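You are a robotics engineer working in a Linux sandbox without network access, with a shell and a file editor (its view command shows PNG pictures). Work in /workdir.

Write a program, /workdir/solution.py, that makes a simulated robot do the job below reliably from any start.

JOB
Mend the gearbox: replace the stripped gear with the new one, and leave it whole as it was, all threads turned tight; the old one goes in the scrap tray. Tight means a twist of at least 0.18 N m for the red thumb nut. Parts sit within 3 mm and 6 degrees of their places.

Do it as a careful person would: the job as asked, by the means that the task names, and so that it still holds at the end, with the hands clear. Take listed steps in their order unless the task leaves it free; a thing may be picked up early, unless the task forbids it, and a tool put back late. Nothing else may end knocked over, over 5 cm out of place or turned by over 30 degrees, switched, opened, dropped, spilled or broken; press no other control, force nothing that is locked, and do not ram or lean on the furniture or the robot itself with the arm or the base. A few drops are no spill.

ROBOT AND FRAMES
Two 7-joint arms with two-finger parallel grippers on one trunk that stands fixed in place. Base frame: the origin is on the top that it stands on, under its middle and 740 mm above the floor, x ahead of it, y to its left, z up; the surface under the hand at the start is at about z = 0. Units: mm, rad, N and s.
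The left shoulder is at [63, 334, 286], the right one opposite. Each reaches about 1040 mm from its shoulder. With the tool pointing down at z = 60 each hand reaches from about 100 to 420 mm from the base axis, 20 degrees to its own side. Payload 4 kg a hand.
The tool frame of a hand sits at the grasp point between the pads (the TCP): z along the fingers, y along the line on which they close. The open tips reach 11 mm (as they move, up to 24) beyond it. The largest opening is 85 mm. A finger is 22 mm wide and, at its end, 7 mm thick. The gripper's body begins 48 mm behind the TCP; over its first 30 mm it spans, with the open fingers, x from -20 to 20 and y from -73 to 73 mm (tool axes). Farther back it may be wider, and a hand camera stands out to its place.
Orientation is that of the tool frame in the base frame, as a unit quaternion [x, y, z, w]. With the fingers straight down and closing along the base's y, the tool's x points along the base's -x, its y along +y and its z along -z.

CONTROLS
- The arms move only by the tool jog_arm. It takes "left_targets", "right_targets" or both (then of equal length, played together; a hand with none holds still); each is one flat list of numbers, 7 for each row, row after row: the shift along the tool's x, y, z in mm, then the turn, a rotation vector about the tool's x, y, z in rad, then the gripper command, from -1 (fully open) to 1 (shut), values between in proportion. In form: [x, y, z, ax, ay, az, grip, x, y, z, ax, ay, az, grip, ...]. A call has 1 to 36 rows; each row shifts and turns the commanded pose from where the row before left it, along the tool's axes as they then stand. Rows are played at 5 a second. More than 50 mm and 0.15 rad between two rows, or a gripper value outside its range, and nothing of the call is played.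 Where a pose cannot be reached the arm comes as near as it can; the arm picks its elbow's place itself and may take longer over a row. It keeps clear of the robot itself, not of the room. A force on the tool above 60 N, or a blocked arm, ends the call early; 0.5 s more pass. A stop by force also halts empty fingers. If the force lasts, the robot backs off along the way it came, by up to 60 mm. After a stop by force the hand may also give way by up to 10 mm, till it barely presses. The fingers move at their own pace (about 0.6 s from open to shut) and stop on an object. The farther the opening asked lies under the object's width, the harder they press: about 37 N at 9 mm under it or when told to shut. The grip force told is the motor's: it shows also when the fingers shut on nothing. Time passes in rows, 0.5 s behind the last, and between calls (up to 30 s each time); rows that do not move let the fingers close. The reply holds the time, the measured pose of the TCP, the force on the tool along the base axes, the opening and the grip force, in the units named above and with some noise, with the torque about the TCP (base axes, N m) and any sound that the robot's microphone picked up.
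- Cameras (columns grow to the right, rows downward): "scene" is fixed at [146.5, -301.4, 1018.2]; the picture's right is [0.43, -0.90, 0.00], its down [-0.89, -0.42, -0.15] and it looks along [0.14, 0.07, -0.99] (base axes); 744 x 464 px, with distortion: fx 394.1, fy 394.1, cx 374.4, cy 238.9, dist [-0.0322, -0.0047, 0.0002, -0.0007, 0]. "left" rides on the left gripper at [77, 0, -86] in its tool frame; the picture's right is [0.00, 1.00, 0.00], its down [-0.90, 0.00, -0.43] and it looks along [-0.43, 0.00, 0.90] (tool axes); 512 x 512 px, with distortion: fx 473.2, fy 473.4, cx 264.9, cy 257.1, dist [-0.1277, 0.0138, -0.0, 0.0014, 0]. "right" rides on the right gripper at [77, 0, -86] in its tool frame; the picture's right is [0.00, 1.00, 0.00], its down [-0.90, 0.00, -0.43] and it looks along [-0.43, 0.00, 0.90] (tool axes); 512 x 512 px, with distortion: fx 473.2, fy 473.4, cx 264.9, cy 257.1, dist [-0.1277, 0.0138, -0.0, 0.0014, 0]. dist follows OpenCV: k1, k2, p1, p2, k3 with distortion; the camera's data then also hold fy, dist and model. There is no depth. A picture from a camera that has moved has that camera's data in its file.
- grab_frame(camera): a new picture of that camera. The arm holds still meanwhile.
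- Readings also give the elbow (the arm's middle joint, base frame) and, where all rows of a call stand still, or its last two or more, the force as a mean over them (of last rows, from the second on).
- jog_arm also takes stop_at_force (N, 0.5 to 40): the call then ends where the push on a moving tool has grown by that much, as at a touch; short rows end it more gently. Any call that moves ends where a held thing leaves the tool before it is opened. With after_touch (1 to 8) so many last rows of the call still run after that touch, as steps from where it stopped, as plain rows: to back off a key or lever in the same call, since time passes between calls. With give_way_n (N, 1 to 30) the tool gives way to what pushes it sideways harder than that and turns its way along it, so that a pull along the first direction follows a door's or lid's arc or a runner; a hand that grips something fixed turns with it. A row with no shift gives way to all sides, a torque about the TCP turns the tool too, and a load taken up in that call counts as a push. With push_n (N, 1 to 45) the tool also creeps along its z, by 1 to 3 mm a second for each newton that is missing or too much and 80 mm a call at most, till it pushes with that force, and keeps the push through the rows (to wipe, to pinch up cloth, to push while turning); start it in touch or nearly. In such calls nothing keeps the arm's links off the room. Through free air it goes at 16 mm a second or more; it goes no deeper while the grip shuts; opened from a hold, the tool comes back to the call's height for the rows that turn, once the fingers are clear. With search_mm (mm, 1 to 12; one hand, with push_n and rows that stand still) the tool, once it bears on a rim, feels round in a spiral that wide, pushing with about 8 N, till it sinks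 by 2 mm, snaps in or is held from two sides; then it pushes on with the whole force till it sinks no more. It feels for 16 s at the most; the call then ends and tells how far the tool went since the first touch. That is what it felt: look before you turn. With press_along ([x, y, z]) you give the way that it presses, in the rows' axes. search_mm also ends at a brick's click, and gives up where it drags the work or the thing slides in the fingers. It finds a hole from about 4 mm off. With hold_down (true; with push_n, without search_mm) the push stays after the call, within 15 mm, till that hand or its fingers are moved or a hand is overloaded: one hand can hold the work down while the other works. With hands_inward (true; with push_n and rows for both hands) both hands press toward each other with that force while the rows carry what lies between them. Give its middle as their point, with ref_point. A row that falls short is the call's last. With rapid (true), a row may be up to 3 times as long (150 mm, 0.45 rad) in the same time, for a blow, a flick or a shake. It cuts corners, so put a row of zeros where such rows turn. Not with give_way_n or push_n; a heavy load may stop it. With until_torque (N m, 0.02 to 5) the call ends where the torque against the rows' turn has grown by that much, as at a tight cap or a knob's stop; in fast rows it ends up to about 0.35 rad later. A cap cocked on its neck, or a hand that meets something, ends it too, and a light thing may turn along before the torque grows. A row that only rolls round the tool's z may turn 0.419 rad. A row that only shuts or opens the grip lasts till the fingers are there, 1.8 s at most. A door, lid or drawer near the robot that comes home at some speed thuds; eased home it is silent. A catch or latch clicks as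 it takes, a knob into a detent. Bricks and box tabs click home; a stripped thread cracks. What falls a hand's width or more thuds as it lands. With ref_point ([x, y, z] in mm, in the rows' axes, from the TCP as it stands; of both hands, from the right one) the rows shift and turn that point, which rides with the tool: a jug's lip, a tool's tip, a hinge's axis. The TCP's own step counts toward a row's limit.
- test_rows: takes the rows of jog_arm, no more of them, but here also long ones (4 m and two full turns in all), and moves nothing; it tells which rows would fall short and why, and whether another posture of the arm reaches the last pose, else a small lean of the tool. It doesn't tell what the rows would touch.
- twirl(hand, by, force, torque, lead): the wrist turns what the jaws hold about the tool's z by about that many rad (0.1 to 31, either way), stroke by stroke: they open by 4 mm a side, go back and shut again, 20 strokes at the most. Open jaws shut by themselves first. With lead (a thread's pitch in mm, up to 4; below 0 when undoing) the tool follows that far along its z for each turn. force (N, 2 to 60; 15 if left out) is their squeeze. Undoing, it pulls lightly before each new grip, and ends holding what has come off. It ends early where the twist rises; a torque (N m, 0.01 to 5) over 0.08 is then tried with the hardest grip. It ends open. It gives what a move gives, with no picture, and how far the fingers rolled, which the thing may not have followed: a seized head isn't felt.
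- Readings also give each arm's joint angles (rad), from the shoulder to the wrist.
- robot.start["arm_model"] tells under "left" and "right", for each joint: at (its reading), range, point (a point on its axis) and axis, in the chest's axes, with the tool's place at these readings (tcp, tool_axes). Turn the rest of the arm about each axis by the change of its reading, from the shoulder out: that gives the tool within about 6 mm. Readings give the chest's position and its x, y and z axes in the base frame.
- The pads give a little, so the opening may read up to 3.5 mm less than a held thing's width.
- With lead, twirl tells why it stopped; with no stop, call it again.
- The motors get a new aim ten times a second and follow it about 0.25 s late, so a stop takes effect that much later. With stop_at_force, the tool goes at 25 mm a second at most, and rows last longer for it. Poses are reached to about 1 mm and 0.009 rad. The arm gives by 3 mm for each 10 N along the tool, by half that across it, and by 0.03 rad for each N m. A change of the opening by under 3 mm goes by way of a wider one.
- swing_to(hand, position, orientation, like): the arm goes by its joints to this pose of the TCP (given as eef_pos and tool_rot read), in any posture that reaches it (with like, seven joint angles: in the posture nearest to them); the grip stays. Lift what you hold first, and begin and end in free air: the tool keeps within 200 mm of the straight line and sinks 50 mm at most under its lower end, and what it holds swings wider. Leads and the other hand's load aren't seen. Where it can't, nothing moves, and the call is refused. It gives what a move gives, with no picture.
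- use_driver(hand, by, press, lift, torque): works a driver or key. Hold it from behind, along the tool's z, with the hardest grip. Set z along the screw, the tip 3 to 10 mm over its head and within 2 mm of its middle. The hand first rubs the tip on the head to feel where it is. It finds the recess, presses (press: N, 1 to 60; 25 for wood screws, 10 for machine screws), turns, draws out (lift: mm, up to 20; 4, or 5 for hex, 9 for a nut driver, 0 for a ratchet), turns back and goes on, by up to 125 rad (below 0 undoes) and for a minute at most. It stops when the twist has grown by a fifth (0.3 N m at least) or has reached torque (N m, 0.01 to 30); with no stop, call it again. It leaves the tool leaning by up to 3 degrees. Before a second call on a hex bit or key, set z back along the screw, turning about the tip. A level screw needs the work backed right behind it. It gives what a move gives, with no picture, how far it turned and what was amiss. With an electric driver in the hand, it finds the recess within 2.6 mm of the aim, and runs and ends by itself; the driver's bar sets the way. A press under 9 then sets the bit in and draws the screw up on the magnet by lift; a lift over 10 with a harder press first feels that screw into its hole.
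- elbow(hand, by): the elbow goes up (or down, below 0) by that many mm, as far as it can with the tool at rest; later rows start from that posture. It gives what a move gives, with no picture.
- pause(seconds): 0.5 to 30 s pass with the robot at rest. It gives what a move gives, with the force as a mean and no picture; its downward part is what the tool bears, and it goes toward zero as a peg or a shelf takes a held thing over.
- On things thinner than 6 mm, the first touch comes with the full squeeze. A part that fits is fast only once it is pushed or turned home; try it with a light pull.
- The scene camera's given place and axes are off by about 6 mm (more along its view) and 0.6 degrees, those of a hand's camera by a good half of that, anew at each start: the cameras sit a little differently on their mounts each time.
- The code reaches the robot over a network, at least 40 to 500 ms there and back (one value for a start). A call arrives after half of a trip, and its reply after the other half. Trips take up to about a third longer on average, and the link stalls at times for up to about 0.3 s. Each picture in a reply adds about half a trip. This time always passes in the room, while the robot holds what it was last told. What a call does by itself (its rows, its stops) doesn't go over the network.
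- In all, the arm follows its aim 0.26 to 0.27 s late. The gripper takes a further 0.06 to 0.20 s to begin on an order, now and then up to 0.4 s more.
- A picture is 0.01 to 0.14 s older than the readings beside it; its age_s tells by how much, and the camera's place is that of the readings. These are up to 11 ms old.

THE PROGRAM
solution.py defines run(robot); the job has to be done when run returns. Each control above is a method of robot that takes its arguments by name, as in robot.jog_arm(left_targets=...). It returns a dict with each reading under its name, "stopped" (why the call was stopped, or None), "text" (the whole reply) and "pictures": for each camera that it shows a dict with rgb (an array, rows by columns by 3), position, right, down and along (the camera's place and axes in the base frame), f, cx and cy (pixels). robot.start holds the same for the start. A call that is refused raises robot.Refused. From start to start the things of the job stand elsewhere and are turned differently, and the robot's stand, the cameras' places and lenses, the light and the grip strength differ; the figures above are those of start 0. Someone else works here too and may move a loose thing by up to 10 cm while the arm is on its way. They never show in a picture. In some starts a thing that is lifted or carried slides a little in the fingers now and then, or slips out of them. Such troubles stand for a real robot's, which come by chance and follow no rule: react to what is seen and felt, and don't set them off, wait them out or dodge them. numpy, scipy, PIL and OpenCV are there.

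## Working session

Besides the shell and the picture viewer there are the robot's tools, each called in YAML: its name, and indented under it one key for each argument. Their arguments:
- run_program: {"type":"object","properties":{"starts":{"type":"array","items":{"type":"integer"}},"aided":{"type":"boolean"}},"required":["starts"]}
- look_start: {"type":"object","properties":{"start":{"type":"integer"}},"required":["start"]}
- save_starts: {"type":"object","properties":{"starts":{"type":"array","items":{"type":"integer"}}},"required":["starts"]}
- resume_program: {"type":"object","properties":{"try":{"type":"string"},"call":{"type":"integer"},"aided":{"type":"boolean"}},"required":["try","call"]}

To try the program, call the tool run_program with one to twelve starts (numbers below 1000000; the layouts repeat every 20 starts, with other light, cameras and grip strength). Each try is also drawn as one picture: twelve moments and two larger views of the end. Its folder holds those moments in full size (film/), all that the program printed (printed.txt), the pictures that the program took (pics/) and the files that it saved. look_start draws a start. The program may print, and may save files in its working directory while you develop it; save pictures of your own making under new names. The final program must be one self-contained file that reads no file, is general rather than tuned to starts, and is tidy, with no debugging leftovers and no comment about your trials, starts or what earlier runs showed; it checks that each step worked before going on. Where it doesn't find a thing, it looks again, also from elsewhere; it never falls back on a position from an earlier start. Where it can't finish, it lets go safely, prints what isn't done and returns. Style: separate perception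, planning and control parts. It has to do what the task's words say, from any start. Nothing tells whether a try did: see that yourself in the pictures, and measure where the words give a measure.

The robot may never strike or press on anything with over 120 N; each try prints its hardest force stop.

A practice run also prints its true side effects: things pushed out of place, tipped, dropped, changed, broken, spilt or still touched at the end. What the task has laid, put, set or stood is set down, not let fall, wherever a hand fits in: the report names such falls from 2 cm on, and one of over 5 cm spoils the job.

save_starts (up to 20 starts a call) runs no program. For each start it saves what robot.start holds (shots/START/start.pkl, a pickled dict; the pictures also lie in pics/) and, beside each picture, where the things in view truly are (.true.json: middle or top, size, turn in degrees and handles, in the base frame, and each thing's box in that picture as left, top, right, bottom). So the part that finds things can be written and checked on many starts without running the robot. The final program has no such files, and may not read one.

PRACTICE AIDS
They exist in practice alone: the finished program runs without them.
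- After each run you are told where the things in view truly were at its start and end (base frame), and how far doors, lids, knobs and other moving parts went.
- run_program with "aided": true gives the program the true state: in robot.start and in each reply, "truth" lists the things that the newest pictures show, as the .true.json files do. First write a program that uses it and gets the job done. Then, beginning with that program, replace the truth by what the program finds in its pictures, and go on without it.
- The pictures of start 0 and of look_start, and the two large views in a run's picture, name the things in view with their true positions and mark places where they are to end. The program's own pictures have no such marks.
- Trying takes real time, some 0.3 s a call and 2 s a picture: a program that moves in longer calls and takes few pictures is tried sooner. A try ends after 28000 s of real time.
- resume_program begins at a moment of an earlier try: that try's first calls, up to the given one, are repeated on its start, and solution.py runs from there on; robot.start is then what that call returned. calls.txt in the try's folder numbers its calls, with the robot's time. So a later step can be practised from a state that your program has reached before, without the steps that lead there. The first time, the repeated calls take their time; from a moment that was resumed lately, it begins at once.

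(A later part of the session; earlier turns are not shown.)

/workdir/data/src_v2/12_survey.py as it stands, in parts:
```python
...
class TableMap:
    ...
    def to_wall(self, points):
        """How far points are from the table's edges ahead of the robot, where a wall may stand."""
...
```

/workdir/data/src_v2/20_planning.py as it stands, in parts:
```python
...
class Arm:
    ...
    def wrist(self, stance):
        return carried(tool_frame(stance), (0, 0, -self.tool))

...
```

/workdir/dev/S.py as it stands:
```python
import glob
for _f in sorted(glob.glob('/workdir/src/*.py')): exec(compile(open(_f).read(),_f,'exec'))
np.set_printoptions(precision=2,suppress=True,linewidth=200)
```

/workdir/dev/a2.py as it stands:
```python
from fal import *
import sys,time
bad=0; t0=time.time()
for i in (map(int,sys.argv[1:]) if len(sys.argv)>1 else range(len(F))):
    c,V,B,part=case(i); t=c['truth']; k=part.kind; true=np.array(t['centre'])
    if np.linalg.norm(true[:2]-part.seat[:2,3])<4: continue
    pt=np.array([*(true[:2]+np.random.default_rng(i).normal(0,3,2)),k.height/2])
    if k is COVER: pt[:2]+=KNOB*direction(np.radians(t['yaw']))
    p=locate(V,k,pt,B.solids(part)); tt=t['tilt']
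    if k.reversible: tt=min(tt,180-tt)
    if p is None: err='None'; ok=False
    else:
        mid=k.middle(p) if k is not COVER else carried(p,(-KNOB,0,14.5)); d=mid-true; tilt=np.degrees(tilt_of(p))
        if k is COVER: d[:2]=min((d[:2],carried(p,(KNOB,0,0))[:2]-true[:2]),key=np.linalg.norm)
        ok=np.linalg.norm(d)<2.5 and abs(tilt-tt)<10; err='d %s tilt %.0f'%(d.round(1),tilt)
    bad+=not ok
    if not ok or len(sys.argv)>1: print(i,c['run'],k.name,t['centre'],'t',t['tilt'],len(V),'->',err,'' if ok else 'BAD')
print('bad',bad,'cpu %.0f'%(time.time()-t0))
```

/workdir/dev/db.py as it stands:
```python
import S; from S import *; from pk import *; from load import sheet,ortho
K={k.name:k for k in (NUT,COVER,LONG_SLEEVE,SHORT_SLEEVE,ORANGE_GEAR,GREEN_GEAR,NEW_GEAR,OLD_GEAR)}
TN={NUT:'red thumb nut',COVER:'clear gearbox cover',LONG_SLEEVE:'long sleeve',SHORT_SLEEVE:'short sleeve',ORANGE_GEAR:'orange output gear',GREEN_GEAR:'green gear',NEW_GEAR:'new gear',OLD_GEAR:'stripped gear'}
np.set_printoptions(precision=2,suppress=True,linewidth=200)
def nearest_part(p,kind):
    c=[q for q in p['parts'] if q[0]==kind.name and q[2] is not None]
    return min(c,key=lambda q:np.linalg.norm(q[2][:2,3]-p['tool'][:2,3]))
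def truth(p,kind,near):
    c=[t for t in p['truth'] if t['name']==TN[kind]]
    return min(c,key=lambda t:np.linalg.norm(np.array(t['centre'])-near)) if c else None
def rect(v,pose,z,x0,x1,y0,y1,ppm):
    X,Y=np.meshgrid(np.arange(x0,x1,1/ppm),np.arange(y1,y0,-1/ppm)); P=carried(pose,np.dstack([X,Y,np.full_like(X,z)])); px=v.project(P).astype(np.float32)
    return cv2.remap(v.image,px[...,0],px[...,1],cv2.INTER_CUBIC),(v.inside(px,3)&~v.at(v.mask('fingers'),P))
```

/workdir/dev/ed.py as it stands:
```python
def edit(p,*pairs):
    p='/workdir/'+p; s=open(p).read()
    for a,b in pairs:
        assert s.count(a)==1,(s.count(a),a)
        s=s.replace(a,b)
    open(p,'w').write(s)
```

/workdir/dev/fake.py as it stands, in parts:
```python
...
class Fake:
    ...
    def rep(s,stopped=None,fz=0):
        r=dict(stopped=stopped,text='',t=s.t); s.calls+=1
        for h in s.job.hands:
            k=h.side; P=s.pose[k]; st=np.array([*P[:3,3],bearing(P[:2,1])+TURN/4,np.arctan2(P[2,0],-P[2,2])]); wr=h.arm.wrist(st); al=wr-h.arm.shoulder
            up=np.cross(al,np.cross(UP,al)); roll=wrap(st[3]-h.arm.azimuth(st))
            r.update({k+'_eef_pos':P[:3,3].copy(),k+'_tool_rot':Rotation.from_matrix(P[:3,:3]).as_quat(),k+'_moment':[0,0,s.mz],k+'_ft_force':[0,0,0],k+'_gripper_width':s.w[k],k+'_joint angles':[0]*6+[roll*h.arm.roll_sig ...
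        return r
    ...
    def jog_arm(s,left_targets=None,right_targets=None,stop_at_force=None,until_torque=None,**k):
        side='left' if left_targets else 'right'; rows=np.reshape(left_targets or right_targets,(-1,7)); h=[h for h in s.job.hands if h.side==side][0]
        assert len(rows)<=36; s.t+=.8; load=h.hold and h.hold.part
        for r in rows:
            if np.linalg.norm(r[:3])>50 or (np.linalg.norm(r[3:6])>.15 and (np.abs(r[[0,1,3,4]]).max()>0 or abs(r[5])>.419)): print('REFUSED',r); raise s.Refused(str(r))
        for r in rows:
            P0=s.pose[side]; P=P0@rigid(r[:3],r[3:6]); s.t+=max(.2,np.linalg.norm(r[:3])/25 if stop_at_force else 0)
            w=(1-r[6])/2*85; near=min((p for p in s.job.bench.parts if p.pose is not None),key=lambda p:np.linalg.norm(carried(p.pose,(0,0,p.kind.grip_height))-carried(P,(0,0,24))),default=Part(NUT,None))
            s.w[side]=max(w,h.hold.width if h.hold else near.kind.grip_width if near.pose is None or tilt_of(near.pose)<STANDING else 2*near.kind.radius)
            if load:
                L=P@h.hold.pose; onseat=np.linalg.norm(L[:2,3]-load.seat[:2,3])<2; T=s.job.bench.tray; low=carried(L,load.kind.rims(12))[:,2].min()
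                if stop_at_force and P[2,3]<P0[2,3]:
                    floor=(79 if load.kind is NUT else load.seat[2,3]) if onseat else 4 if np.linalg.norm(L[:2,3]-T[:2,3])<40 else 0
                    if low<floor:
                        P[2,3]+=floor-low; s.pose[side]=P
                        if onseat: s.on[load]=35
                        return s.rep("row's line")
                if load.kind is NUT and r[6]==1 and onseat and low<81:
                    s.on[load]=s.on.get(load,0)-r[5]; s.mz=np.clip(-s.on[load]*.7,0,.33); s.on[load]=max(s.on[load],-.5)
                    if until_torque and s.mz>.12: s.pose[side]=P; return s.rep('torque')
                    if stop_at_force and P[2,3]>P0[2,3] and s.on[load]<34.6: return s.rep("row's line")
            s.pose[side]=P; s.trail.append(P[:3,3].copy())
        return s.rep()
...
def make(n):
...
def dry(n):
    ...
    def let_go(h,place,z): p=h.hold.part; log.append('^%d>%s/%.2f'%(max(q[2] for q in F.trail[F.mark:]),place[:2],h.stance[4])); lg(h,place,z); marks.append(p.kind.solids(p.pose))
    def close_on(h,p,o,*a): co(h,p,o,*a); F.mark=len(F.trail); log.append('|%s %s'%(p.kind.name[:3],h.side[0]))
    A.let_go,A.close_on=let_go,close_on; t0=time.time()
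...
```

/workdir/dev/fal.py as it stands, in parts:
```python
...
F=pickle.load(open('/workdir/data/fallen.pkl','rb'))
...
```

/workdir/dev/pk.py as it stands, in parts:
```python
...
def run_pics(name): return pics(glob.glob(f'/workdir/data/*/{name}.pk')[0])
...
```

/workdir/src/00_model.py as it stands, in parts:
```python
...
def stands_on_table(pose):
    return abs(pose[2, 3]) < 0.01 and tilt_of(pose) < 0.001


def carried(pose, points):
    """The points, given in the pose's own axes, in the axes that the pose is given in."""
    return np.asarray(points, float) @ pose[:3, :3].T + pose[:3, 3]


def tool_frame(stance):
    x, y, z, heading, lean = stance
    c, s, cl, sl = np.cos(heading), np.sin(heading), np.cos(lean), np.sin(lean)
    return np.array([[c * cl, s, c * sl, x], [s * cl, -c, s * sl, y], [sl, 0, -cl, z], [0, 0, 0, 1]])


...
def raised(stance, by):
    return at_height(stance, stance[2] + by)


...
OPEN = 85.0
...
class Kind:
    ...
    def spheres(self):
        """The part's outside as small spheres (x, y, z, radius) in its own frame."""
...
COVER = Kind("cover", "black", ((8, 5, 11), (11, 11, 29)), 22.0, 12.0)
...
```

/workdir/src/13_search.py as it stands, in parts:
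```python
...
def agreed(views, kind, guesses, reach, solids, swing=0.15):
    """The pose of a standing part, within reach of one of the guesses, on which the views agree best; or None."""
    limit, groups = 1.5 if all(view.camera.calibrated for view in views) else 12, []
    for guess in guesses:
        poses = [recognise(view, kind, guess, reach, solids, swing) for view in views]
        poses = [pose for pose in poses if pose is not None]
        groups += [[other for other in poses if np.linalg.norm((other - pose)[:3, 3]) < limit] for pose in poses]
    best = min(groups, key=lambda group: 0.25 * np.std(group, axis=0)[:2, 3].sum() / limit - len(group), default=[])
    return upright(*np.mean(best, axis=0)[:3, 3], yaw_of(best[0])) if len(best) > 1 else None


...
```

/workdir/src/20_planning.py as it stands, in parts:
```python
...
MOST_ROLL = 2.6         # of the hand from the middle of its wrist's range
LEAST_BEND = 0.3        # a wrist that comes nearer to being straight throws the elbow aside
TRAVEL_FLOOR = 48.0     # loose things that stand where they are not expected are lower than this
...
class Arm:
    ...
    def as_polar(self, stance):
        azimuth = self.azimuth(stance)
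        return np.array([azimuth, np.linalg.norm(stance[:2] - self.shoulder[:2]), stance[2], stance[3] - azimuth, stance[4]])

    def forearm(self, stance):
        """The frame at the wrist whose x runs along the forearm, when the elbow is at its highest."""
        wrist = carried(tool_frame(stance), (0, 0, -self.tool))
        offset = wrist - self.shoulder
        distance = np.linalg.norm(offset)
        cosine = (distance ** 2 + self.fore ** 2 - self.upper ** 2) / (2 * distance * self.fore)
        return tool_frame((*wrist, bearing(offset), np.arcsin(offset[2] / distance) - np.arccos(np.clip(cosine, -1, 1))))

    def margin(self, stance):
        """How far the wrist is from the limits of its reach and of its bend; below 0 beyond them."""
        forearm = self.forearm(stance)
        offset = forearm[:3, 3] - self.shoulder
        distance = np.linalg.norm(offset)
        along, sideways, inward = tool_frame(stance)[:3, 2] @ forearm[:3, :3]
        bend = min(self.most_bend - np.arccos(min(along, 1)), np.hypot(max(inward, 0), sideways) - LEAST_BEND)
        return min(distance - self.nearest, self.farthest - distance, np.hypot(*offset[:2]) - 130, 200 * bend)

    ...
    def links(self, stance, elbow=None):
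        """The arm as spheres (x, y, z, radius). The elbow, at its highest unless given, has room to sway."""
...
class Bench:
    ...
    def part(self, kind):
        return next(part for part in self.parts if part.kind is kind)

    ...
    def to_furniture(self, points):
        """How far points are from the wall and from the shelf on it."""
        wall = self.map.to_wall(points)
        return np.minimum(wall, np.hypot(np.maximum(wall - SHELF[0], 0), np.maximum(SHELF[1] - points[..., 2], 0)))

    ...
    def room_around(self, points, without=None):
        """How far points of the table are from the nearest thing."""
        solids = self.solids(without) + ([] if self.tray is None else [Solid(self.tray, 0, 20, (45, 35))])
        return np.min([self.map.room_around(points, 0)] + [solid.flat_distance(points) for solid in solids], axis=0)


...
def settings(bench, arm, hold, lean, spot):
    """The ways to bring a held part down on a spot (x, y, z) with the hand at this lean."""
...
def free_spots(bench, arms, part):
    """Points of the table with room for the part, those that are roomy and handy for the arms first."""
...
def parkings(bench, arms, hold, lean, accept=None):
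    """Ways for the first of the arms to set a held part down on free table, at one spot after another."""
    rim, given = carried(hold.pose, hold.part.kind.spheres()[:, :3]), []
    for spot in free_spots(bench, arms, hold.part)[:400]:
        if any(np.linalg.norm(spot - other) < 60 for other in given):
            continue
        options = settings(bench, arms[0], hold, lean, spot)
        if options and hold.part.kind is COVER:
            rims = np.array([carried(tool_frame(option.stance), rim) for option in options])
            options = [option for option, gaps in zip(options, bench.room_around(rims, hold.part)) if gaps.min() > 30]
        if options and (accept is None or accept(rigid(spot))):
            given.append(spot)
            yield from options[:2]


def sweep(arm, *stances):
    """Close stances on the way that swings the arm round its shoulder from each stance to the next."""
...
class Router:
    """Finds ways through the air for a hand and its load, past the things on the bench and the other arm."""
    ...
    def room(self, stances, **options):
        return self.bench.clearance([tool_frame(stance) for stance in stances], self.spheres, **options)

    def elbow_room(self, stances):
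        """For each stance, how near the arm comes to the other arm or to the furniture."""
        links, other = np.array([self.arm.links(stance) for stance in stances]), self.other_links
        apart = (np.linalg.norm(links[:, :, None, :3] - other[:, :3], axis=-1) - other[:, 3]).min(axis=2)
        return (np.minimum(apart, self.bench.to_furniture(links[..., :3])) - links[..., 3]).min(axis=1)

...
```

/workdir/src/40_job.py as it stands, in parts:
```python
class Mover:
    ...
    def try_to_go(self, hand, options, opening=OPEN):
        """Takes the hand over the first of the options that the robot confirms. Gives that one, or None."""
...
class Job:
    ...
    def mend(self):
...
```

```bash
cd /workdir/dev; python3 - <<'EOF'
from ed import edit
edit('src/13_search.py',('''    best = min(groups, key=lambda group: 0.25 * np.std(group, axis=0)[:2, 3].sum() / limit - len(group), default=[])
''','''
    def doubt(group):
        return 0.25 * np.std(group, axis=0)[:2, 3].sum() / limit - len(group) - 0.5 * stands_on_table(group[0])

    best = min(groups, key=doubt, default=[])
'''))
edit('dev/fake.py',("wr=h.arm.wrist(st); al=wr-h.arm.shoulder","fa=h.arm.forearm(st); wr=fa[:3,3]; al=wr-h.arm.shoulder"),
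("h.arm.shoulder+al/2+200*up/np.linalg.norm(up)","carried(fa,(-h.arm.fore,0,0))"),
("def close_on(h,p,o,*a): co(h,p,o,*a); F.mark","def close_on(h,p,o,*a): F.want=o.width; co(h,p,o,*a); F.mark"),
("else 2*near.kind.radius)","else getattr(s,'want',None) or 2*near.kind.radius)"))
EOF
(python3 a2.py > /tmp/a2.txt 2>&1 &) ; time python3 fake.py /tmp/o1.png 0 1 4 5 6 7; cat /tmp/a2.txt
```

```text
0 left sim 993 calls 534 cpu 21 |thu l ^137>ta |thu l ^137>ta |thu l ^137>ta |cov l ^137>ta |lon l ^127>ta |sho l ^120>ta |ora l ^143>ta |gre l ^128>ta |str l ^130>tr/0.24 |new l ^131>se/-0.35 |gre l ^128>se |ora l ^143>se |lon l ^127>se |sho l ^120>se |cov l ^137>se |thu l ^137>se |thu l ^137>se |thu l ^137>se
1 left sim 1043 calls 550 cpu 19 |thu l ^137>ta |thu l ^137>ta |thu l ^137>ta |cov l ^137>ta |lon l ^127>ta |sho l ^120>ta |ora l ^143>ta |gre l ^128>ta |str l ^128>ta |str r ^98>tr/0.12 |new l ^129>se/-0.12 |gre l ^128>se |ora l ^143>se |lon l ^127>se |sho l ^120>se |cov l ^137>se |thu l ^137>se |thu l ^137>se |thu l ^137>se
4 left sim 1224 calls 588 cpu 24 |thu l ^137>ta |thu l ^137>ta |thu l ^139>ta/0.24 |cov l ^137>ta |lon l ^127>ta |sho l ^120>ta |ora l ^143>ta |gre l ^128>ta |str l ^128>ta |str r ^173>tr/-0.12 |new l ^128>se |gre l ^128>se |ora l ^144>se/0.12 |lon l ^127>se |sho l ^120>se |cov l ^137>se |thu l ^137>se |thu l ^137>se |thu l ^139>se/0.24
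5 left sim 1051 calls 552 cpu 28 |thu l ^137>ta |thu l ^137>ta |thu l ^137>ta |cov l ^137>ta |lon l ^127>ta |sho l ^120>ta |ora l ^143>ta |gre l ^128>ta |str l ^128>ta |str r ^98>tr/-0.12 |new l ^128>se |gre l ^128>se |ora l ^143>se |lon l ^127>se |sho l ^120>se |cov l ^137>se |thu l ^137>se |thu l ^137>se |thu l ^137>se
Trying again: the left hand found no way.
Trying again: the left hand found no way.
Trying again: the left hand found no way.
Trying again: the left hand found no way.
Trying again: the left hand found no way.
Trying again: the left hand found no way.
Trying again: the left hand found no way.
Trying again: the left hand found no way.
Trying again: the left hand found no way.
Trying again: the left hand found no way.
Trying again: the left hand found no way.
Traceback (most recent call last):
  File "/workdir/dev/fake.py", line 69, in dry
    try: J.mend(); J.withdraw()
         ~~~~~~^^
  File "/workdir/src/40_job.py", line 577, in mend
    self.bring(*self.steps_left[0])
    ~~~~~~~~~~^^^^^^^^^^^^^^^^^^^^^
  File "/workdir/src/40_job.py", line 559, in bring
    raise Stuck(f"the {part.name} could not be brought to the {goal}")
S.Stuck: the cover could not be brought to the table

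6 left sim 431 calls 227 cpu 212 |thu l ^137>ta |thu l ^137>ta |thu l ^137>ta |cov l
7 right sim 1019 calls 534 cpu 21 |thu r ^137>ta |thu r ^137>ta |thu r ^137>ta |cov r ^137>ta |lon r ^127>ta |sho r ^120>ta |ora r ^143>ta |gre r ^128>ta |str r ^130>tr/-0.24 |new r ^128>se |gre r ^129>se/0.12 |ora r ^143>se |lon r ^127>se |sho r ^120>se |cov r ^137>se |thu r ^137>se |thu r ^137>se |thu r ^137>se
2 024_start13 thumb nut [215.0, 56.0, 81.0] t 0 5 -> None BAD
11 025_start16 thumb nut [249.0, 304.0, 9.0] t 0 5 -> d [ 1.3 -1.   6.3] tilt 0 BAD
47 027_start44 cover [333.0, -223.0, 26.0] t 16 5 -> d [-10.1  11.9   0.2] tilt 0 BAD
49 027_start44 stripped gear [284.0, -180.0, 16.0] t 14 5 -> d [-1.8 -1.   1.3] tilt 0 BAD
81 027_start49 orange gear [242.0, -17.0, 53.0] t 61 1 -> None BAD
99 027_start57 orange gear [351.0, 40.0, 16.0] t 123 3 -> d [0.5 1.  2.5] tilt 125 BAD
bad 6 cpu 143
real	6m2.877s
user	5m56.937s
sys	0m4.188s
```

```bash
cd /workdir/dev; cat > d1.py <<'EOF'
from fake import *
F,J,d=make(int(sys.argv[1])); B=J.bench; M=J.mover
class Done(BaseException): pass
_go=M.go
def go(hand,options,opening=OPEN):
    options=list(islice(options,8)); o=M.try_to_go(hand,options,opening)
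    if o is not None: return o
    other=M.other(hand); R=Router(B,hand.arm,hand.spheres(None if hand.hold else opening),other.arm.links(other.stance,other.elbow))
    print('start',hand.stance,'other',other.stance,'room',R.room([hand.stance]),'elbow',R.elbow_room([hand.stance]),'margin',hand.arm.margin(hand.stance),'polar',hand.arm.as_polar(hand.stance))
    L=hand.arm.links(hand.stance); print(np.column_stack([L,B.to_furniture(L[:,:3])-L[:,3],B.map.to_wall(L[:,:3])]).round(0))
    for o in options:
        print('goal',o.hover,'room',R.room([o.hover]),'elbow',R.elbow_room([o.hover]),'margin',hand.arm.margin(o.hover))
        w=sweep(hand.arm,hand.stance,o.hover); print('   ',R.room(w,floor=TRAVEL_FLOOR).round(),R.elbow_room(w).round())
    raise Done
M.go=go
try: J.mend()
except Done: pass
EOF
python3 d1.py 6
```

```text
start [ 215.49 -123.5   137.43   -2.36    0.  ] other [-131.43 -748.18  340.     -2.      0.  ] room [16.01] elbow [135.1] margin 98.70436616076486 polar [ -1.24 479.51 137.43  -1.12   0.  ]
[[ 148.   73.  606.   80.  178.  443.]
 [ 215. -124.  395.   58.  320.  535.]
 [  85.  258.  403.   59.  161.  357.]
 [ 162.   34.  574.   76.  200.  461.]
 [ 215. -124.  344.   58.  343.  535.]
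 [  97.  221.  462.   66.  139.  374.]
 [ 175.   -6.  543.   72.  223.  480.]
 [ 215. -124.  292.   58.  371.  535.]
 [ 110.  185.  521.   72.  135.  391.]
 [ 189.  -45.  511.   67.  247.  498.]
 [ 215. -124.  241.   58.  402.  535.]
 [ 122.  149.  580.   78.  145.  408.]
 [ 202.  -84.  479.   62.  274.  516.]
 [ 215. -124.  189.   58.  437.  535.]
 [ 135.  112.  638.   85.  155.  425.]
 [ 215. -124.  447.   58.  304.  535.]
 [ 215. -124.  137.   58.  475.  535.]
 [ 161. -178.  223.   50.  481.  612.]]
goal [ -39.99 -159.99  101.42    0.73    0.  ] room [22.61] elbow [111.88] margin 91.83173552465654
    [ 15.  13.  12.  10.   9.   7.   6.   4.   4.   7.   6.   6.   3.   4.   2.  -5. -18. -14. -12. -16. -22. -11.  10.  17.] [139. 142. 146. 149. 148. 141. 133. 127. 120. 115. 110. 105. 101.  98.  96.  95.  94.  94.  95.  97. 100. 103. 107. 112.]
```

View /tmp/o1.png

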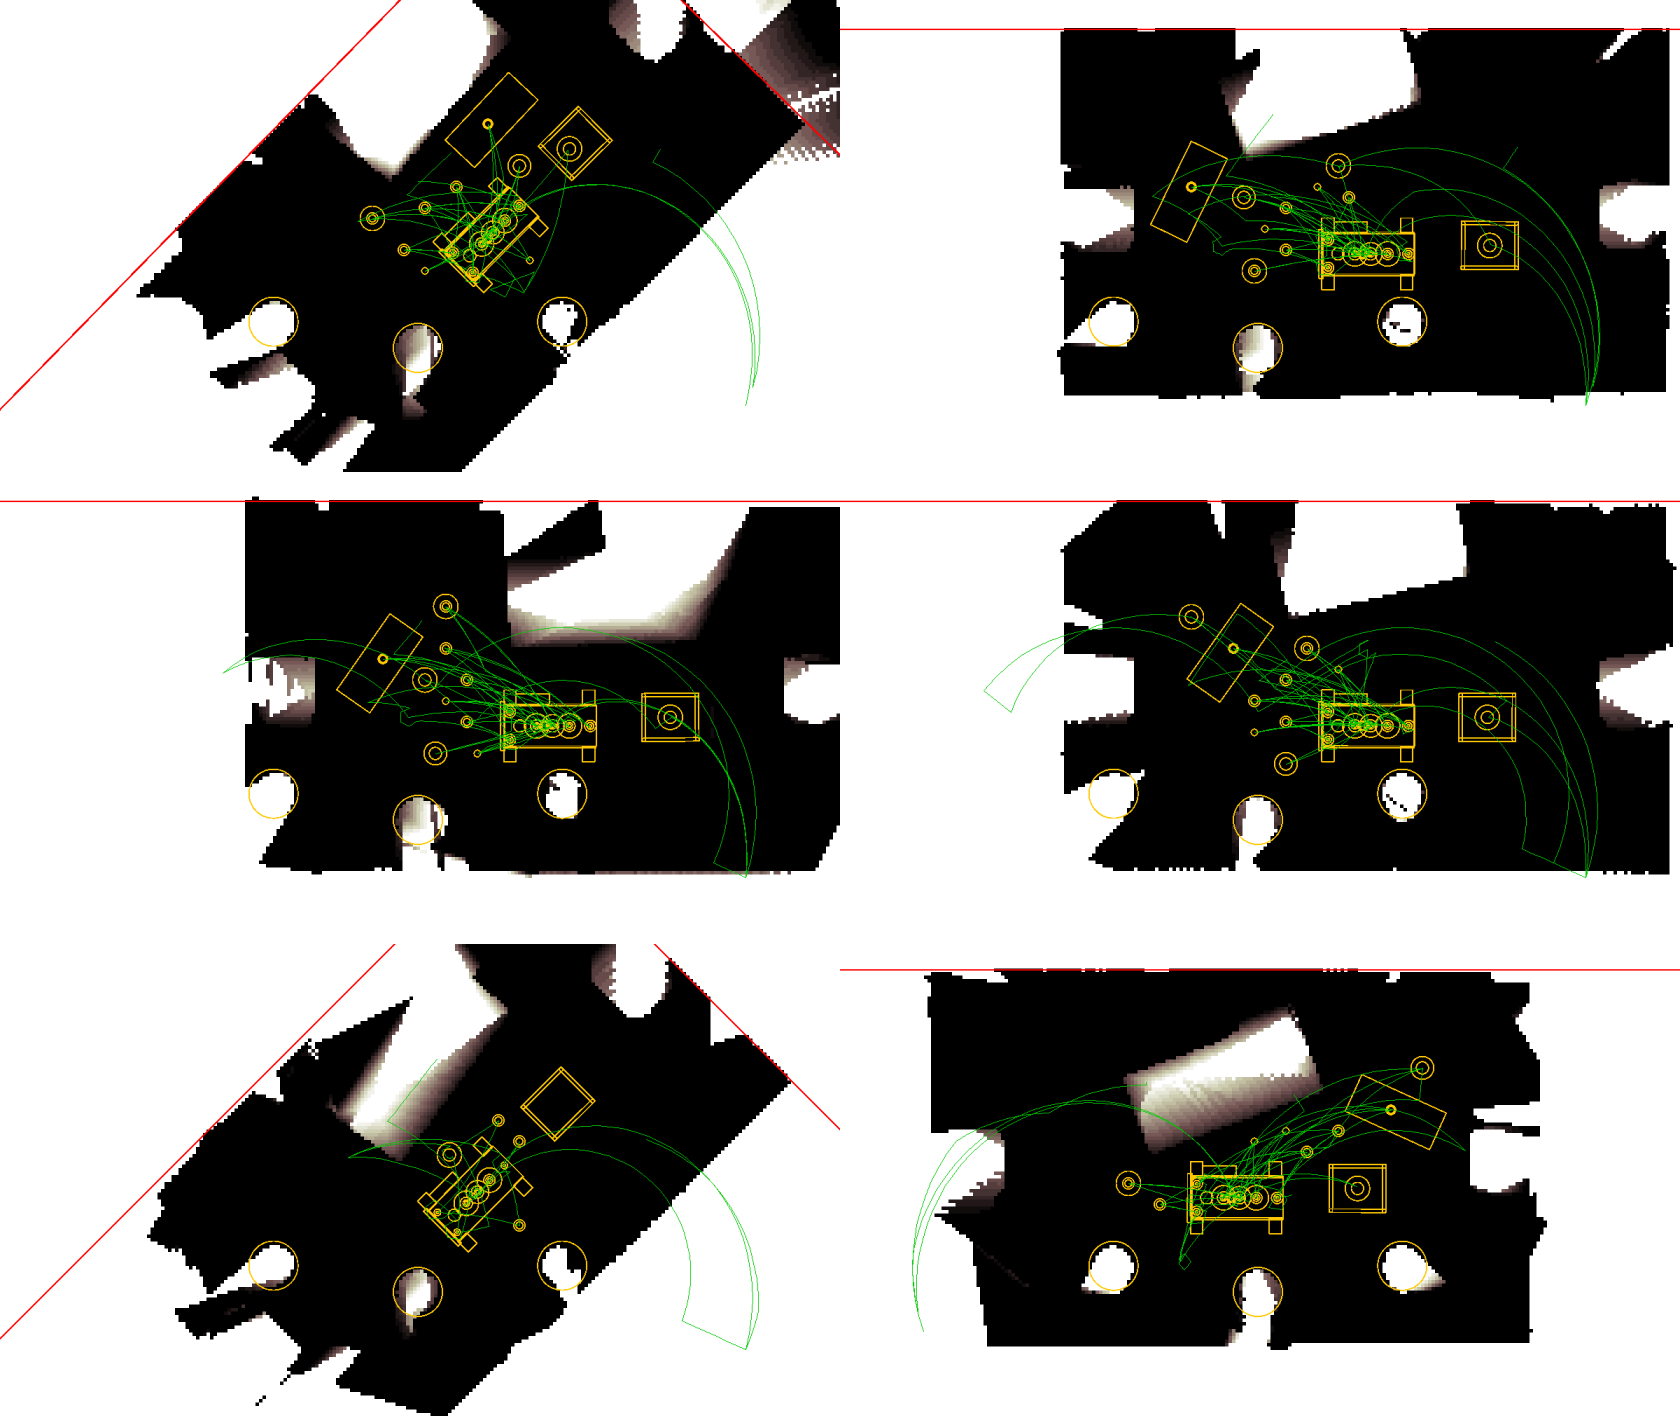

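```bash
cd /workdir; grep -h "park\|seen cover" data/r026/026_start26.txt | head -12 | cut -c1-150; diff <(sed -n '/^def settings/,/^def sweep/p' data/src_v2/20_planning.py) <(sed -n '/^def settings/,/^def sweep/p' src/20_planning.py); sed -n '/^def routes/,/^def detours/p' data/src_v2/20_planning.py
```

```text
 389.1 #214   park left 0.00 -> None
 518.8 #264   park left 0.00 -> None
 641.7 #309   park left 0.00 -> None
 649.1 #313       seen cover seat d [-0.2 -0.6] pose[ 215.2 -124.1   67. ] y-45.1 t0.0 TRUE [224.0, -132.0, 82.0] y-45.0 t0
 693.7 #335       seen cover table d [-0.8  1.5] pose[270.5 200.    0. ] y58.5 t0.0 TRUE [277.0, 210.0, 15.0] y58.0 t0
 693.7 #335   park left 0.00 [] -> None
 736.7 #362   park left 0.00 [] -> None
 770.1 #382   park left 0.00 [] -> None
 805.4 #405   park left 0.00 [] -> None
 839.0 #426   park left 0.00 [] -> None
1176.3 #639       seen cover table d [-0.   0.1] pose[270.5 200.1   0. ] y58.3 t0.0 TRUE [277.0, 210.0, 15.0] y58.0 t0
1181.0 #643       seen cover table d [ 0.2 -0. ] pose[270.7 200.1   0. ] y58.3 t0.0 TRUE [277.0, 210.0, 15.0] y58.0 t0
def routes(bench, arm, start, goal, spheres, ceiling, roundabout):
    """Ways from start to goal that go up, across and down, the lowest first; roundabout ones too if so told.
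    They keep a berth from everything, except near an end that has no such room."""
    lowest = min(start[2], goal[2])
    for z in np.arange(lowest, max(start[2], goal[2], ceiling) + 25, 25):
        first, last = at_height(start, max(start[2], z)), at_height(goal, max(goal[2], z))
        if z > lowest and min(arm.margin(first), arm.margin(last)) < 0:
            continue
        ends = bench.clearance([tool_frame(raised(end, by)) for end in (first, last) for by in (0, 30, 60)], spheres)
        least = np.clip(ends.reshape(2, 3).max(axis=1) - 2, 2, BERTH)
        if (ends[::3] <= least).any():
            continue
        for stops in chain([[]], detours(arm, first, last) if roundabout else []):
            way = sweep(arm, first, *stops, last)
            growth = 2 * np.arange(len(way))
            need = np.minimum(least[0] + growth, least[1] + growth[::-1]).clip(max=BERTH)
            if (min(arm.margin(stance) for stance in way) > min(2, arm.margin(start))
                    and (bench.clearance([tool_frame(stance) for stance in way], spheres, floor=TRAVEL_FLOOR) > need).all()):
                yield [first] + way + [goal]
                break


def detours(arm, first, last):
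```

```bash
cd /workdir/dev; cat > d2.py <<'EOF'
from fake import *
F,J,d=make(int(sys.argv[1])); B=J.bench; M=J.mover
class Done(BaseException): pass
_park=J.handler.park
def park(hand,lean,*a):
    if hand.hold.part.kind is not COVER: return _park(hand,lean,*a)
    hold=hand.hold; rim=carried(hold.pose,COVER.spheres()[:,:3]); sp=free_spots(B,[hand.arm],hold.part); print(len(sp)); t0=time.time()
    for i,spot in enumerate(sp[:900]):
        o=settings(B,hand.arm,hold,lean,spot)
        g=[B.room_around(carried(tool_frame(x.stance),rim),hold.part).min() for x in o]
        if i<12 or (g and max(g)>25): print(i,spot[:2],len(o),max(g,default=-1).__round__(),'wall',B.map.to_wall(spot[None]).round())
    print(time.time()-t0)
    raise Done
J.handler.park=park
try: J.mend()
except Done: pass
EOF
python3 d2.py 6 | head -60
```

```text
218
0 [200. 104.] 0 -1 wall [385.]
1 [176. 104.] 0 -1 wall [402.]
2 [176.  80.] 0 -1 wall [419.]
3 [224. 104.] 0 -1 wall [368.]
4 [224. 128.] 0 -1 wall [351.]
5 [152.  80.] 0 -1 wall [436.]
6 [200.  80.] 0 -1 wall [402.]
7 [224.  80.] 0 -1 wall [385.]
8 [200. 128.] 0 -1 wall [368.]
9 [248. 152.] 0 -1 wall [317.]
10 [248. 128.] 0 -1 wall [334.]
11 [152. 104.] 0 -1 wall [419.]
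85 [ -40. -160.] 10 34 wall [741.]
88 [ -40. -136.] 10 27 wall [724.]
95 [ -40. -184.] 8 26 wall [758.]
111 [ -64. -160.] 8 34 wall [758.]
121 [ -88. -136.] 8 28 wall [758.]
1.2315528392791748
```

```bash
cd /workdir/dev; python3 - <<'EOF'
from ed import edit
edit('src/20_planning.py',('LEAST_BEND = 0.3        #','LEAST_BEND = 0.12       #'),
('''    for spot in free_spots(bench, arms, hold.part)[:400]:
''','''    for least, spot in product((30, 14), free_spots(bench, arms, hold.part)[:400]):
'''),('if gaps.min() > 30]','if gaps.min() > least]'))
EOF
python3 d2.py 6 | head -30; (python3 fake.py /tmp/o2.png 6 8 9 10 > /tmp/f1.txt 2>&1 &) ; python3 fake.py /tmp/o3.png 11 13 16 0; cat /tmp/f1.txt
```

```text
201
0 [248. 152.] 11 13 wall [317.]
1 [248. 128.] 10 0 wall [334.]
2 [272. 176.] 9 4 wall [283.]
3 [296. 224.] 11 40 wall [232.]
4 [248. 176.] 0 -1 wall [300.]
5 [272. 200.] 0 -1 wall [266.]
6 [224. 152.] 0 -1 wall [334.]
7 [296. 200.] 9 6 wall [249.]
8 [272. 152.] 9 -4 wall [300.]
9 [248. 104.] 9 -4 wall [351.]
10 [224. 128.] 11 10 wall [351.]
11 [320. 248.] 11 36 wall [198.]
13 [320. 272.] 11 32 wall [181.]
23 [320. 296.] 11 35 wall [164.]
38 [320. 320.] 11 49 wall [147.]
43 [320. 344.] 11 33 wall [130.]
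61 [344. 320.] 10 29 wall [130.]
65 [ -40. -160.] 10 34 wall [741.]
69 [ -40. -136.] 10 27 wall [724.]
75 [ -40. -184.] 8 26 wall [758.]
94 [ -64. -160.] 8 34 wall [758.]
104 [ -88. -136.] 8 28 wall [758.]
2.3103830814361572
11 left sim 1002 calls 533 cpu 23 |thu l ^137>ta |thu l ^137>ta |thu l ^137>ta |cov l ^137>ta |lon l ^127>ta |sho l ^120>ta |ora l ^143>ta |gre l ^128>ta |str l ^130>tr/0.24 |new l ^128>se |gre l ^128>se |ora l ^143>se |lon l ^127>se |sho l ^120>se |cov l ^137>se |thu l ^137>se |thu l ^137>se |thu l ^137>se
13 right sim 1072 calls 557 cpu 35 |thu r ^137>ta |thu r ^137>ta |thu r ^137>ta |cov r ^137>ta |lon r ^130>ta/0.35 |sho r ^120>ta |ora r ^143>ta |gre r ^128>ta |str r ^128>tr |new r ^131>se/0.35 |gre r ^129>se/0.12 |ora r ^143>se |lon r ^127>se |sho r ^120>se |cov r ^138>se/0.12 |thu r ^137>se |thu r ^137>se |thu r ^137>se
16 right sim 1018 calls 548 cpu 27 |thu r ^137>ta |thu r ^137>ta |thu r ^137>ta |cov r ^137>ta |lon r ^127>ta |sho r ^120>ta |ora r ^143>ta |gre r ^128>ta |str r ^128>tr |new r ^128>se |gre r ^128>se |ora r ^143>se |lon r ^127>se |sho r ^120>se |cov r ^137>se |thu r ^137>se |thu r ^137>se |thu r ^137>se
0 left sim 993 calls 534 cpu 29 |thu l ^137>ta |thu l ^137>ta |thu l ^137>ta |cov l ^137>ta |lon l ^127>ta |sho l ^120>ta |ora l ^143>ta |gre l ^128>ta |str l ^130>tr/0.24 |new l ^130>se/-0.35 |gre l ^128>se |ora l ^143>se |lon l ^127>se |sho l ^120>se |cov l ^137>se |thu l ^137>se |thu l ^137>se |thu l ^137>se
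6 left sim 1007 calls 537 cpu 29 |thu l ^137>ta |thu l ^137>ta |thu l ^137>ta |cov l ^137>ta |lon l ^127>ta |sho l ^120>ta |ora l ^143>ta |gre l ^128>ta |str l ^129>tr/-0.12 |new l ^128>se |gre l ^128>se |ora l ^143>se |lon l ^127>se |sho l ^120>se |cov l ^137>se |thu l ^137>se |thu l ^137>se |thu l ^137>se
8 left sim 1235 calls 590 cpu 25 |thu l ^137>ta |thu l ^137>ta |thu l ^139>ta/0.24 |cov l ^137>ta |lon l ^127>ta |sho l ^120>ta |ora l ^143>ta |gre l ^128>ta |str l ^128>ta |str r ^122>tr |new l ^128>se |gre l ^128>se |ora l ^143>se |lon l ^127>se |sho l ^120>se |cov l ^137>se |thu l ^137>se |thu l ^137>se |thu l ^139>se/0.24
9 right sim 1009 calls 529 cpu 26 |thu r ^137>ta |thu r ^137>ta |thu r ^137>ta |cov r ^137>ta |lon r ^127>ta |sho r ^120>ta |ora r ^143>ta |gre r ^128>ta |str r ^129>tr/-0.12 |new r ^128>se |gre r ^128>se |ora r ^143>se |lon r ^127>se |sho r ^120>se |cov r ^138>se/0.12 |thu r ^137>se |thu r ^137>se |thu r ^137>se
10 right sim 1057 calls 559 cpu 38 |thu r ^137>ta |thu r ^137>ta |thu r ^137>ta |cov r ^137>ta |lon r ^127>ta |sho r ^120>ta |ora r ^143>ta |gre r ^128>ta |str r ^129>tr/-0.12 |new r ^128>se |gre r ^128>se |ora r ^143>se |lon r ^127>se |sho r ^120>se |cov r ^137>se |thu r ^137>se |thu r ^137>se |thu r ^137>se
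```

```bash
cd /workdir/dev; python3 - <<'EOF'
from ed import edit
edit('src/20_planning.py',('''        bend = min(self.most_bend - np.arccos(min(along, 1)), np.hypot(max(inward, 0), sideways) - LEAST_BEND)
''','''        bend = min(self.most_bend - np.arccos(min(along, 1)), 5 * (np.hypot(max(inward, 0), sideways) - LEAST_BEND))
'''))
EOF
(python3 fake.py /tmp/o2.png 9 13 2 3 12 14 > /tmp/f1.txt 2>&1 &) ; python3 fake.py /tmp/o3.png 15 17 18 19 0 6; sleep 5; cat /tmp/f1.txt; grep -h "reply" ../data/r026/026_start20.txt | head -0; python3 - <<'EOF'
from db import *
for run in ('026_start20','026_start33'):
    print(run,[(p['tag'].split(':')[-1][:9],round(float(np.arctan2(p['tool'][2,0],-p['tool'][2,2])),2)) for p in run_pics(run) if 'pick_up' in p['tag'] and p['tool'] is not None and abs(p['tool'][2,0])>0.05])
EOF
```

```text
026_start20 [('stripped ', 0.24), ('new gear', -0.24), ('new gear', -0.24), ('new gear', -0.24)]
026_start33 [('new gear', 0.35), ('new gear', 0.35), ('new gear', 0.35), ('orange ge', -0.24), ('orange ge', -0.24), ('orange ge', -0.24)]Traceback (most recent call last):
  File "/workdir/dev/fake.py", line 81, in <module>
    ims=[dry(int(n)) for n in sys.argv[2:]]; sheet(ims,2,0.7,sys.argv[1])
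         ~~~^^^^^^^^
  File "/workdir/dev/fake.py", line 64, in dry
    F,J,d=make(n); B=J.bench; A=J.handler
          ~~~~^^^
  File "/workdir/dev/fake.py", line 44, in make
    d=load(n); F=Fake(d['start']); J=F.job=Job(F); B=J.bench; H={h.side:h for h in J.hands}; C=J.scout
  File "/workdir/dev/load.py", line 3, in load
    d=pickle.load(open(f'/workdir/data/survey/{n}.pkl','rb'))
                  ~~~~^^^^^^^^^^^^^^^^^^^^^^^^^^^^^^^^^^^^^^
FileNotFoundError: [Errno 2] No such file or directory: '/workdir/data/survey/15.pkl'
```

```bash
cd /workdir/dev; ls ../data/survey; python3 fake.py /tmp/o3.png 0 6; cat /tmp/f1.txt
```

```text
0.pkl
0.txt
1.pkl
1.txt
10.pkl
10.txt
11.pkl
11.txt
13.pkl
13.txt
16.pkl
16.txt
4.pkl
4.txt
5.pkl
5.txt
6.pkl
6.txt
7.pkl
7.txt
8.pkl
8.txt
9.pkl
9.txt
0 left sim 993 calls 534 cpu 29 |thu l ^137>ta |thu l ^137>ta |thu l ^137>ta |cov l ^137>ta |lon l ^127>ta |sho l ^120>ta |ora l ^143>ta |gre l ^128>ta |str l ^130>tr/0.24 |new l ^130>se/-0.35 |gre l ^128>se |ora l ^143>se |lon l ^127>se |sho l ^120>se |cov l ^137>se |thu l ^137>se |thu l ^137>se |thu l ^137>se
6 left sim 1007 calls 537 cpu 33 |thu l ^137>ta |thu l ^137>ta |thu l ^137>ta |cov l ^137>ta |lon l ^127>ta |sho l ^120>ta |ora l ^143>ta |gre l ^128>ta |str l ^129>tr/-0.12 |new l ^128>se |gre l ^128>se |ora l ^143>se |lon l ^127>se |sho l ^120>se |cov l ^137>se |thu l ^137>se |thu l ^137>se |thu l ^137>se
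9 right sim 1009 calls 529 cpu 30 |thu r ^137>ta |thu r ^137>ta |thu r ^137>ta |cov r ^137>ta |lon r ^127>ta |sho r ^120>ta |ora r ^143>ta |gre r ^128>ta |str r ^129>tr/-0.12 |new r ^128>se |gre r ^128>se |ora r ^143>se |lon r ^127>se |sho r ^120>se |cov r ^138>se/0.12 |thu r ^137>se |thu r ^137>se |thu r ^137>se
13 right sim 1072 calls 557 cpu 37 |thu r ^137>ta |thu r ^137>ta |thu r ^137>ta |cov r ^137>ta |lon r ^130>ta/0.35 |sho r ^120>ta |ora r ^143>ta |gre r ^128>ta |str r ^128>tr |new r ^131>se/0.35 |gre r ^129>se/0.12 |ora r ^143>se |lon r ^127>se |sho r ^120>se |cov r ^138>se/0.12 |thu r ^137>se |thu r ^137>se |thu r ^137>se
Traceback (most recent call last):
  File "/workdir/dev/fake.py", line 81, in <module>
    ims=[dry(int(n)) for n in sys.argv[2:]]; sheet(ims,2,0.7,sys.argv[1])
         ~~~^^^^^^^^
  File "/workdir/dev/fake.py", line 64, in dry
    F,J,d=make(n); B=J.bench; A=J.handler
          ~~~~^^^
  File "/workdir/dev/fake.py", line 44, in make
    d=load(n); F=Fake(d['start']); J=F.job=Job(F); B=J.bench; H={h.side:h for h in J.hands}; C=J.scout
  File "/workdir/dev/load.py", line 3, in load
    d=pickle.load(open(f'/workdir/data/survey/{n}.pkl','rb'))
                  ~~~~^^^^^^^^^^^^^^^^^^^^^^^^^^^^^^^^^^^^^^
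FileNotFoundError: [Errno 2] No such file or directory: '/workdir/data/survey/2.pkl'
```

```bash
cd /workdir/dev; cat > d3.py <<'EOF'
from fake import *
F,J,d=make(int(sys.argv[1])); B=J.bench; M=J.mover
_t=M.try_to_go
def t(hand,options,opening=OPEN):
    options=list(islice(options,30)); o=_t(hand,options,opening)
    if o is not None and o.rise and abs(o.stance[4])>0 and not hand.hold:
        R=Router(B,hand.arm,hand.spheres(opening),M.other(hand).arm.links(M.other(hand).stance))
        i=[k for k,x in enumerate(options) if x is o][0]
        print(J.steps_left[0][0].name,'took',i,'of',len(options))
        for x in options[:min(i+2,8)]+[o]: print('   ',x.stance,'cost %.2f'%x.cost,'margin %.0f %.0f'%(hand.arm.margin(x.stance),hand.arm.margin(x.hover)),'r %.0f'%hand.arm.as_polar(x.stance)[1],'room',R.room([raised(x.hover,z) for z in (0,30,60)]))
    return o
M.try_to_go=t
J.mend()
EOF
python3 d3.py 9 & python3 d3.py 13 > /tmp/x.txt; wait; cat /tmp/x.txt
```

```text
stripped gear took 0 of 30
    [215.61  80.88  57.85   1.31  -0.12] cost 1.47 margin 239 208 r 439 room [38.76 40.   40.  ]
    [214.34  76.14  57.85   1.31   0.12] cost 1.47 margin 162 182 r 434 room [38.76 40.   40.  ]
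    [215.61  80.88  57.85   1.31  -0.12] cost 1.47 margin 239 208 r 439 room [38.76 40.   40.  ]
cover took 2 of 6
    [ 488.03 -231.97   36.43    0.23    0.  ] cost 0.29 margin 200 215 r 439 room [40.   40.   32.75]
    [ 490.07 -231.51   37.62    0.23   -0.12] cost 1.01 margin 239 218 r 441 room [40.   40.   12.86]
    [ 486.   -232.44   37.62    0.23    0.12] cost 1.01 margin 161 177 r 437 room [40. 40. 40.]
    [ 492.07 -231.05   38.55    0.23   -0.24] cost 1.73 margin 214 182 r 443 room [40.   40.   16.62]
    [ 486.   -232.44   37.62    0.23    0.12] cost 1.01 margin 161 177 r 437 room [40. 40. 40.]
long sleeve took 25 of 30
    [215.02 178.54  75.42   1.57   0.  ] cost 1.03 margin 194 182 r 532 room [33.78 40.   40.  ]
    [215.02 178.54  75.42   1.18   0.  ] cost 1.11 margin 194 182 r 532 room [33.78 40.   40.  ]
    [215.02 178.54  75.42   1.96   0.  ] cost 1.18 margin 194 182 r 532 room [33.78 40.   40.  ]
    [215.02 180.65  76.61   1.57  -0.12] cost 1.77 margin 157 146 r 534 room [34.68 40.   40.  ]
    [215.02 176.42  76.61   1.57   0.12] cost 1.77 margin 231 218 r 530 room [34.68 40.   40.  ]
    [214.21 176.58  76.61   1.18   0.12] cost 1.77 margin 233 220 r 530 room [34.68 40.   40.  ]
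    [215.83 180.49  76.61   1.18  -0.12] cost 1.82 margin 156 145 r 534 room [34.68 40.   40.  ]
    [215.83 176.58  76.61   1.96   0.12] cost 1.84 margin 224 211 r 530 room [34.68 40.   40.  ]
    [212.55 172.58  78.05   1.18   0.35] cost 3.14 margin 128 198 r 525 room [35.07 40.   40.  ]
new gear took 0 of 5
    [167.27 400.9   38.05   2.18   0.35] cost 4.25 margin 68 61 r 739 room [3.81 3.81 3.81]
    [163.21 404.55  36.77   1.66   0.12] cost 4.73 margin 27 19 r 742 room [1.23 1.23 1.23]
    [167.27 400.9   38.05   2.18   0.35] cost 4.25 margin 68 61 r 739 room [3.81 3.81 3.81]
green gear took 5 of 30
    [487.97 -63.99  35.6    0.56   0.  ] cost 0.64 margin 228 217 r 504 room [21.11 24.91 25.66]
    [487.97 -63.99  35.6   -1.01   0.  ] cost 0.79 margin 228 217 r 504 room [34.33 34.74 37.46]
    [487.97 -63.99  35.6   -0.49   0.  ] cost 0.88 margin 228 217 r 504 room [31.2  32.08 32.08]
    [487.97 -63.99  35.6    0.03   0.  ] cost 0.93 margin 228 217 r 504 room [19.44 20.25 20.25]
    [487.97 -63.99  35.6   -1.54   0.  ] cost 1.15 margin 228 217 r 504 room [28.5  28.5  30.08]
    [485.88 -65.29  36.77   0.56   0.12] cost 1.20 margin 225 236 r 502 room [27.22 31.79 33.62]
    [486.81 -66.16  36.77   1.08   0.12] cost 1.25 margin 230 242 r 502 room [23.34 25.7  25.7 ]
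    [485.88 -65.29  36.77   0.56   0.12] cost 1.20 margin 225 236 r 502 room [27.22 31.79 33.62]
cover took 3 of 14
    [ 488.   -255.95   36.43   -0.83    0.  ] cost 0.44 margin 195 210 r 434 room [40.   40.   32.77]
    [ 488.   -255.95   36.43    2.31    0.  ] cost 0.97 margin 195 210 r 434 room [40.   40.   32.77]
    [ 489.41 -257.49   37.62   -0.83   -0.12] cost 1.15 margin 217 231 r 436 room [40.   40.   17.29]
    [ 486.59 -254.41   37.62   -0.83    0.12] cost 1.16 margin 175 191 r 433 room [40. 40. 40.]
    [ 486.59 -254.41   37.62    2.31   -0.12] cost 1.69 margin 175 191 r 433 room [40. 40. 40.]
    [ 486.59 -254.41   37.62   -0.83    0.12] cost 1.16 margin 175 191 r 433 room [40. 40. 40.]
```

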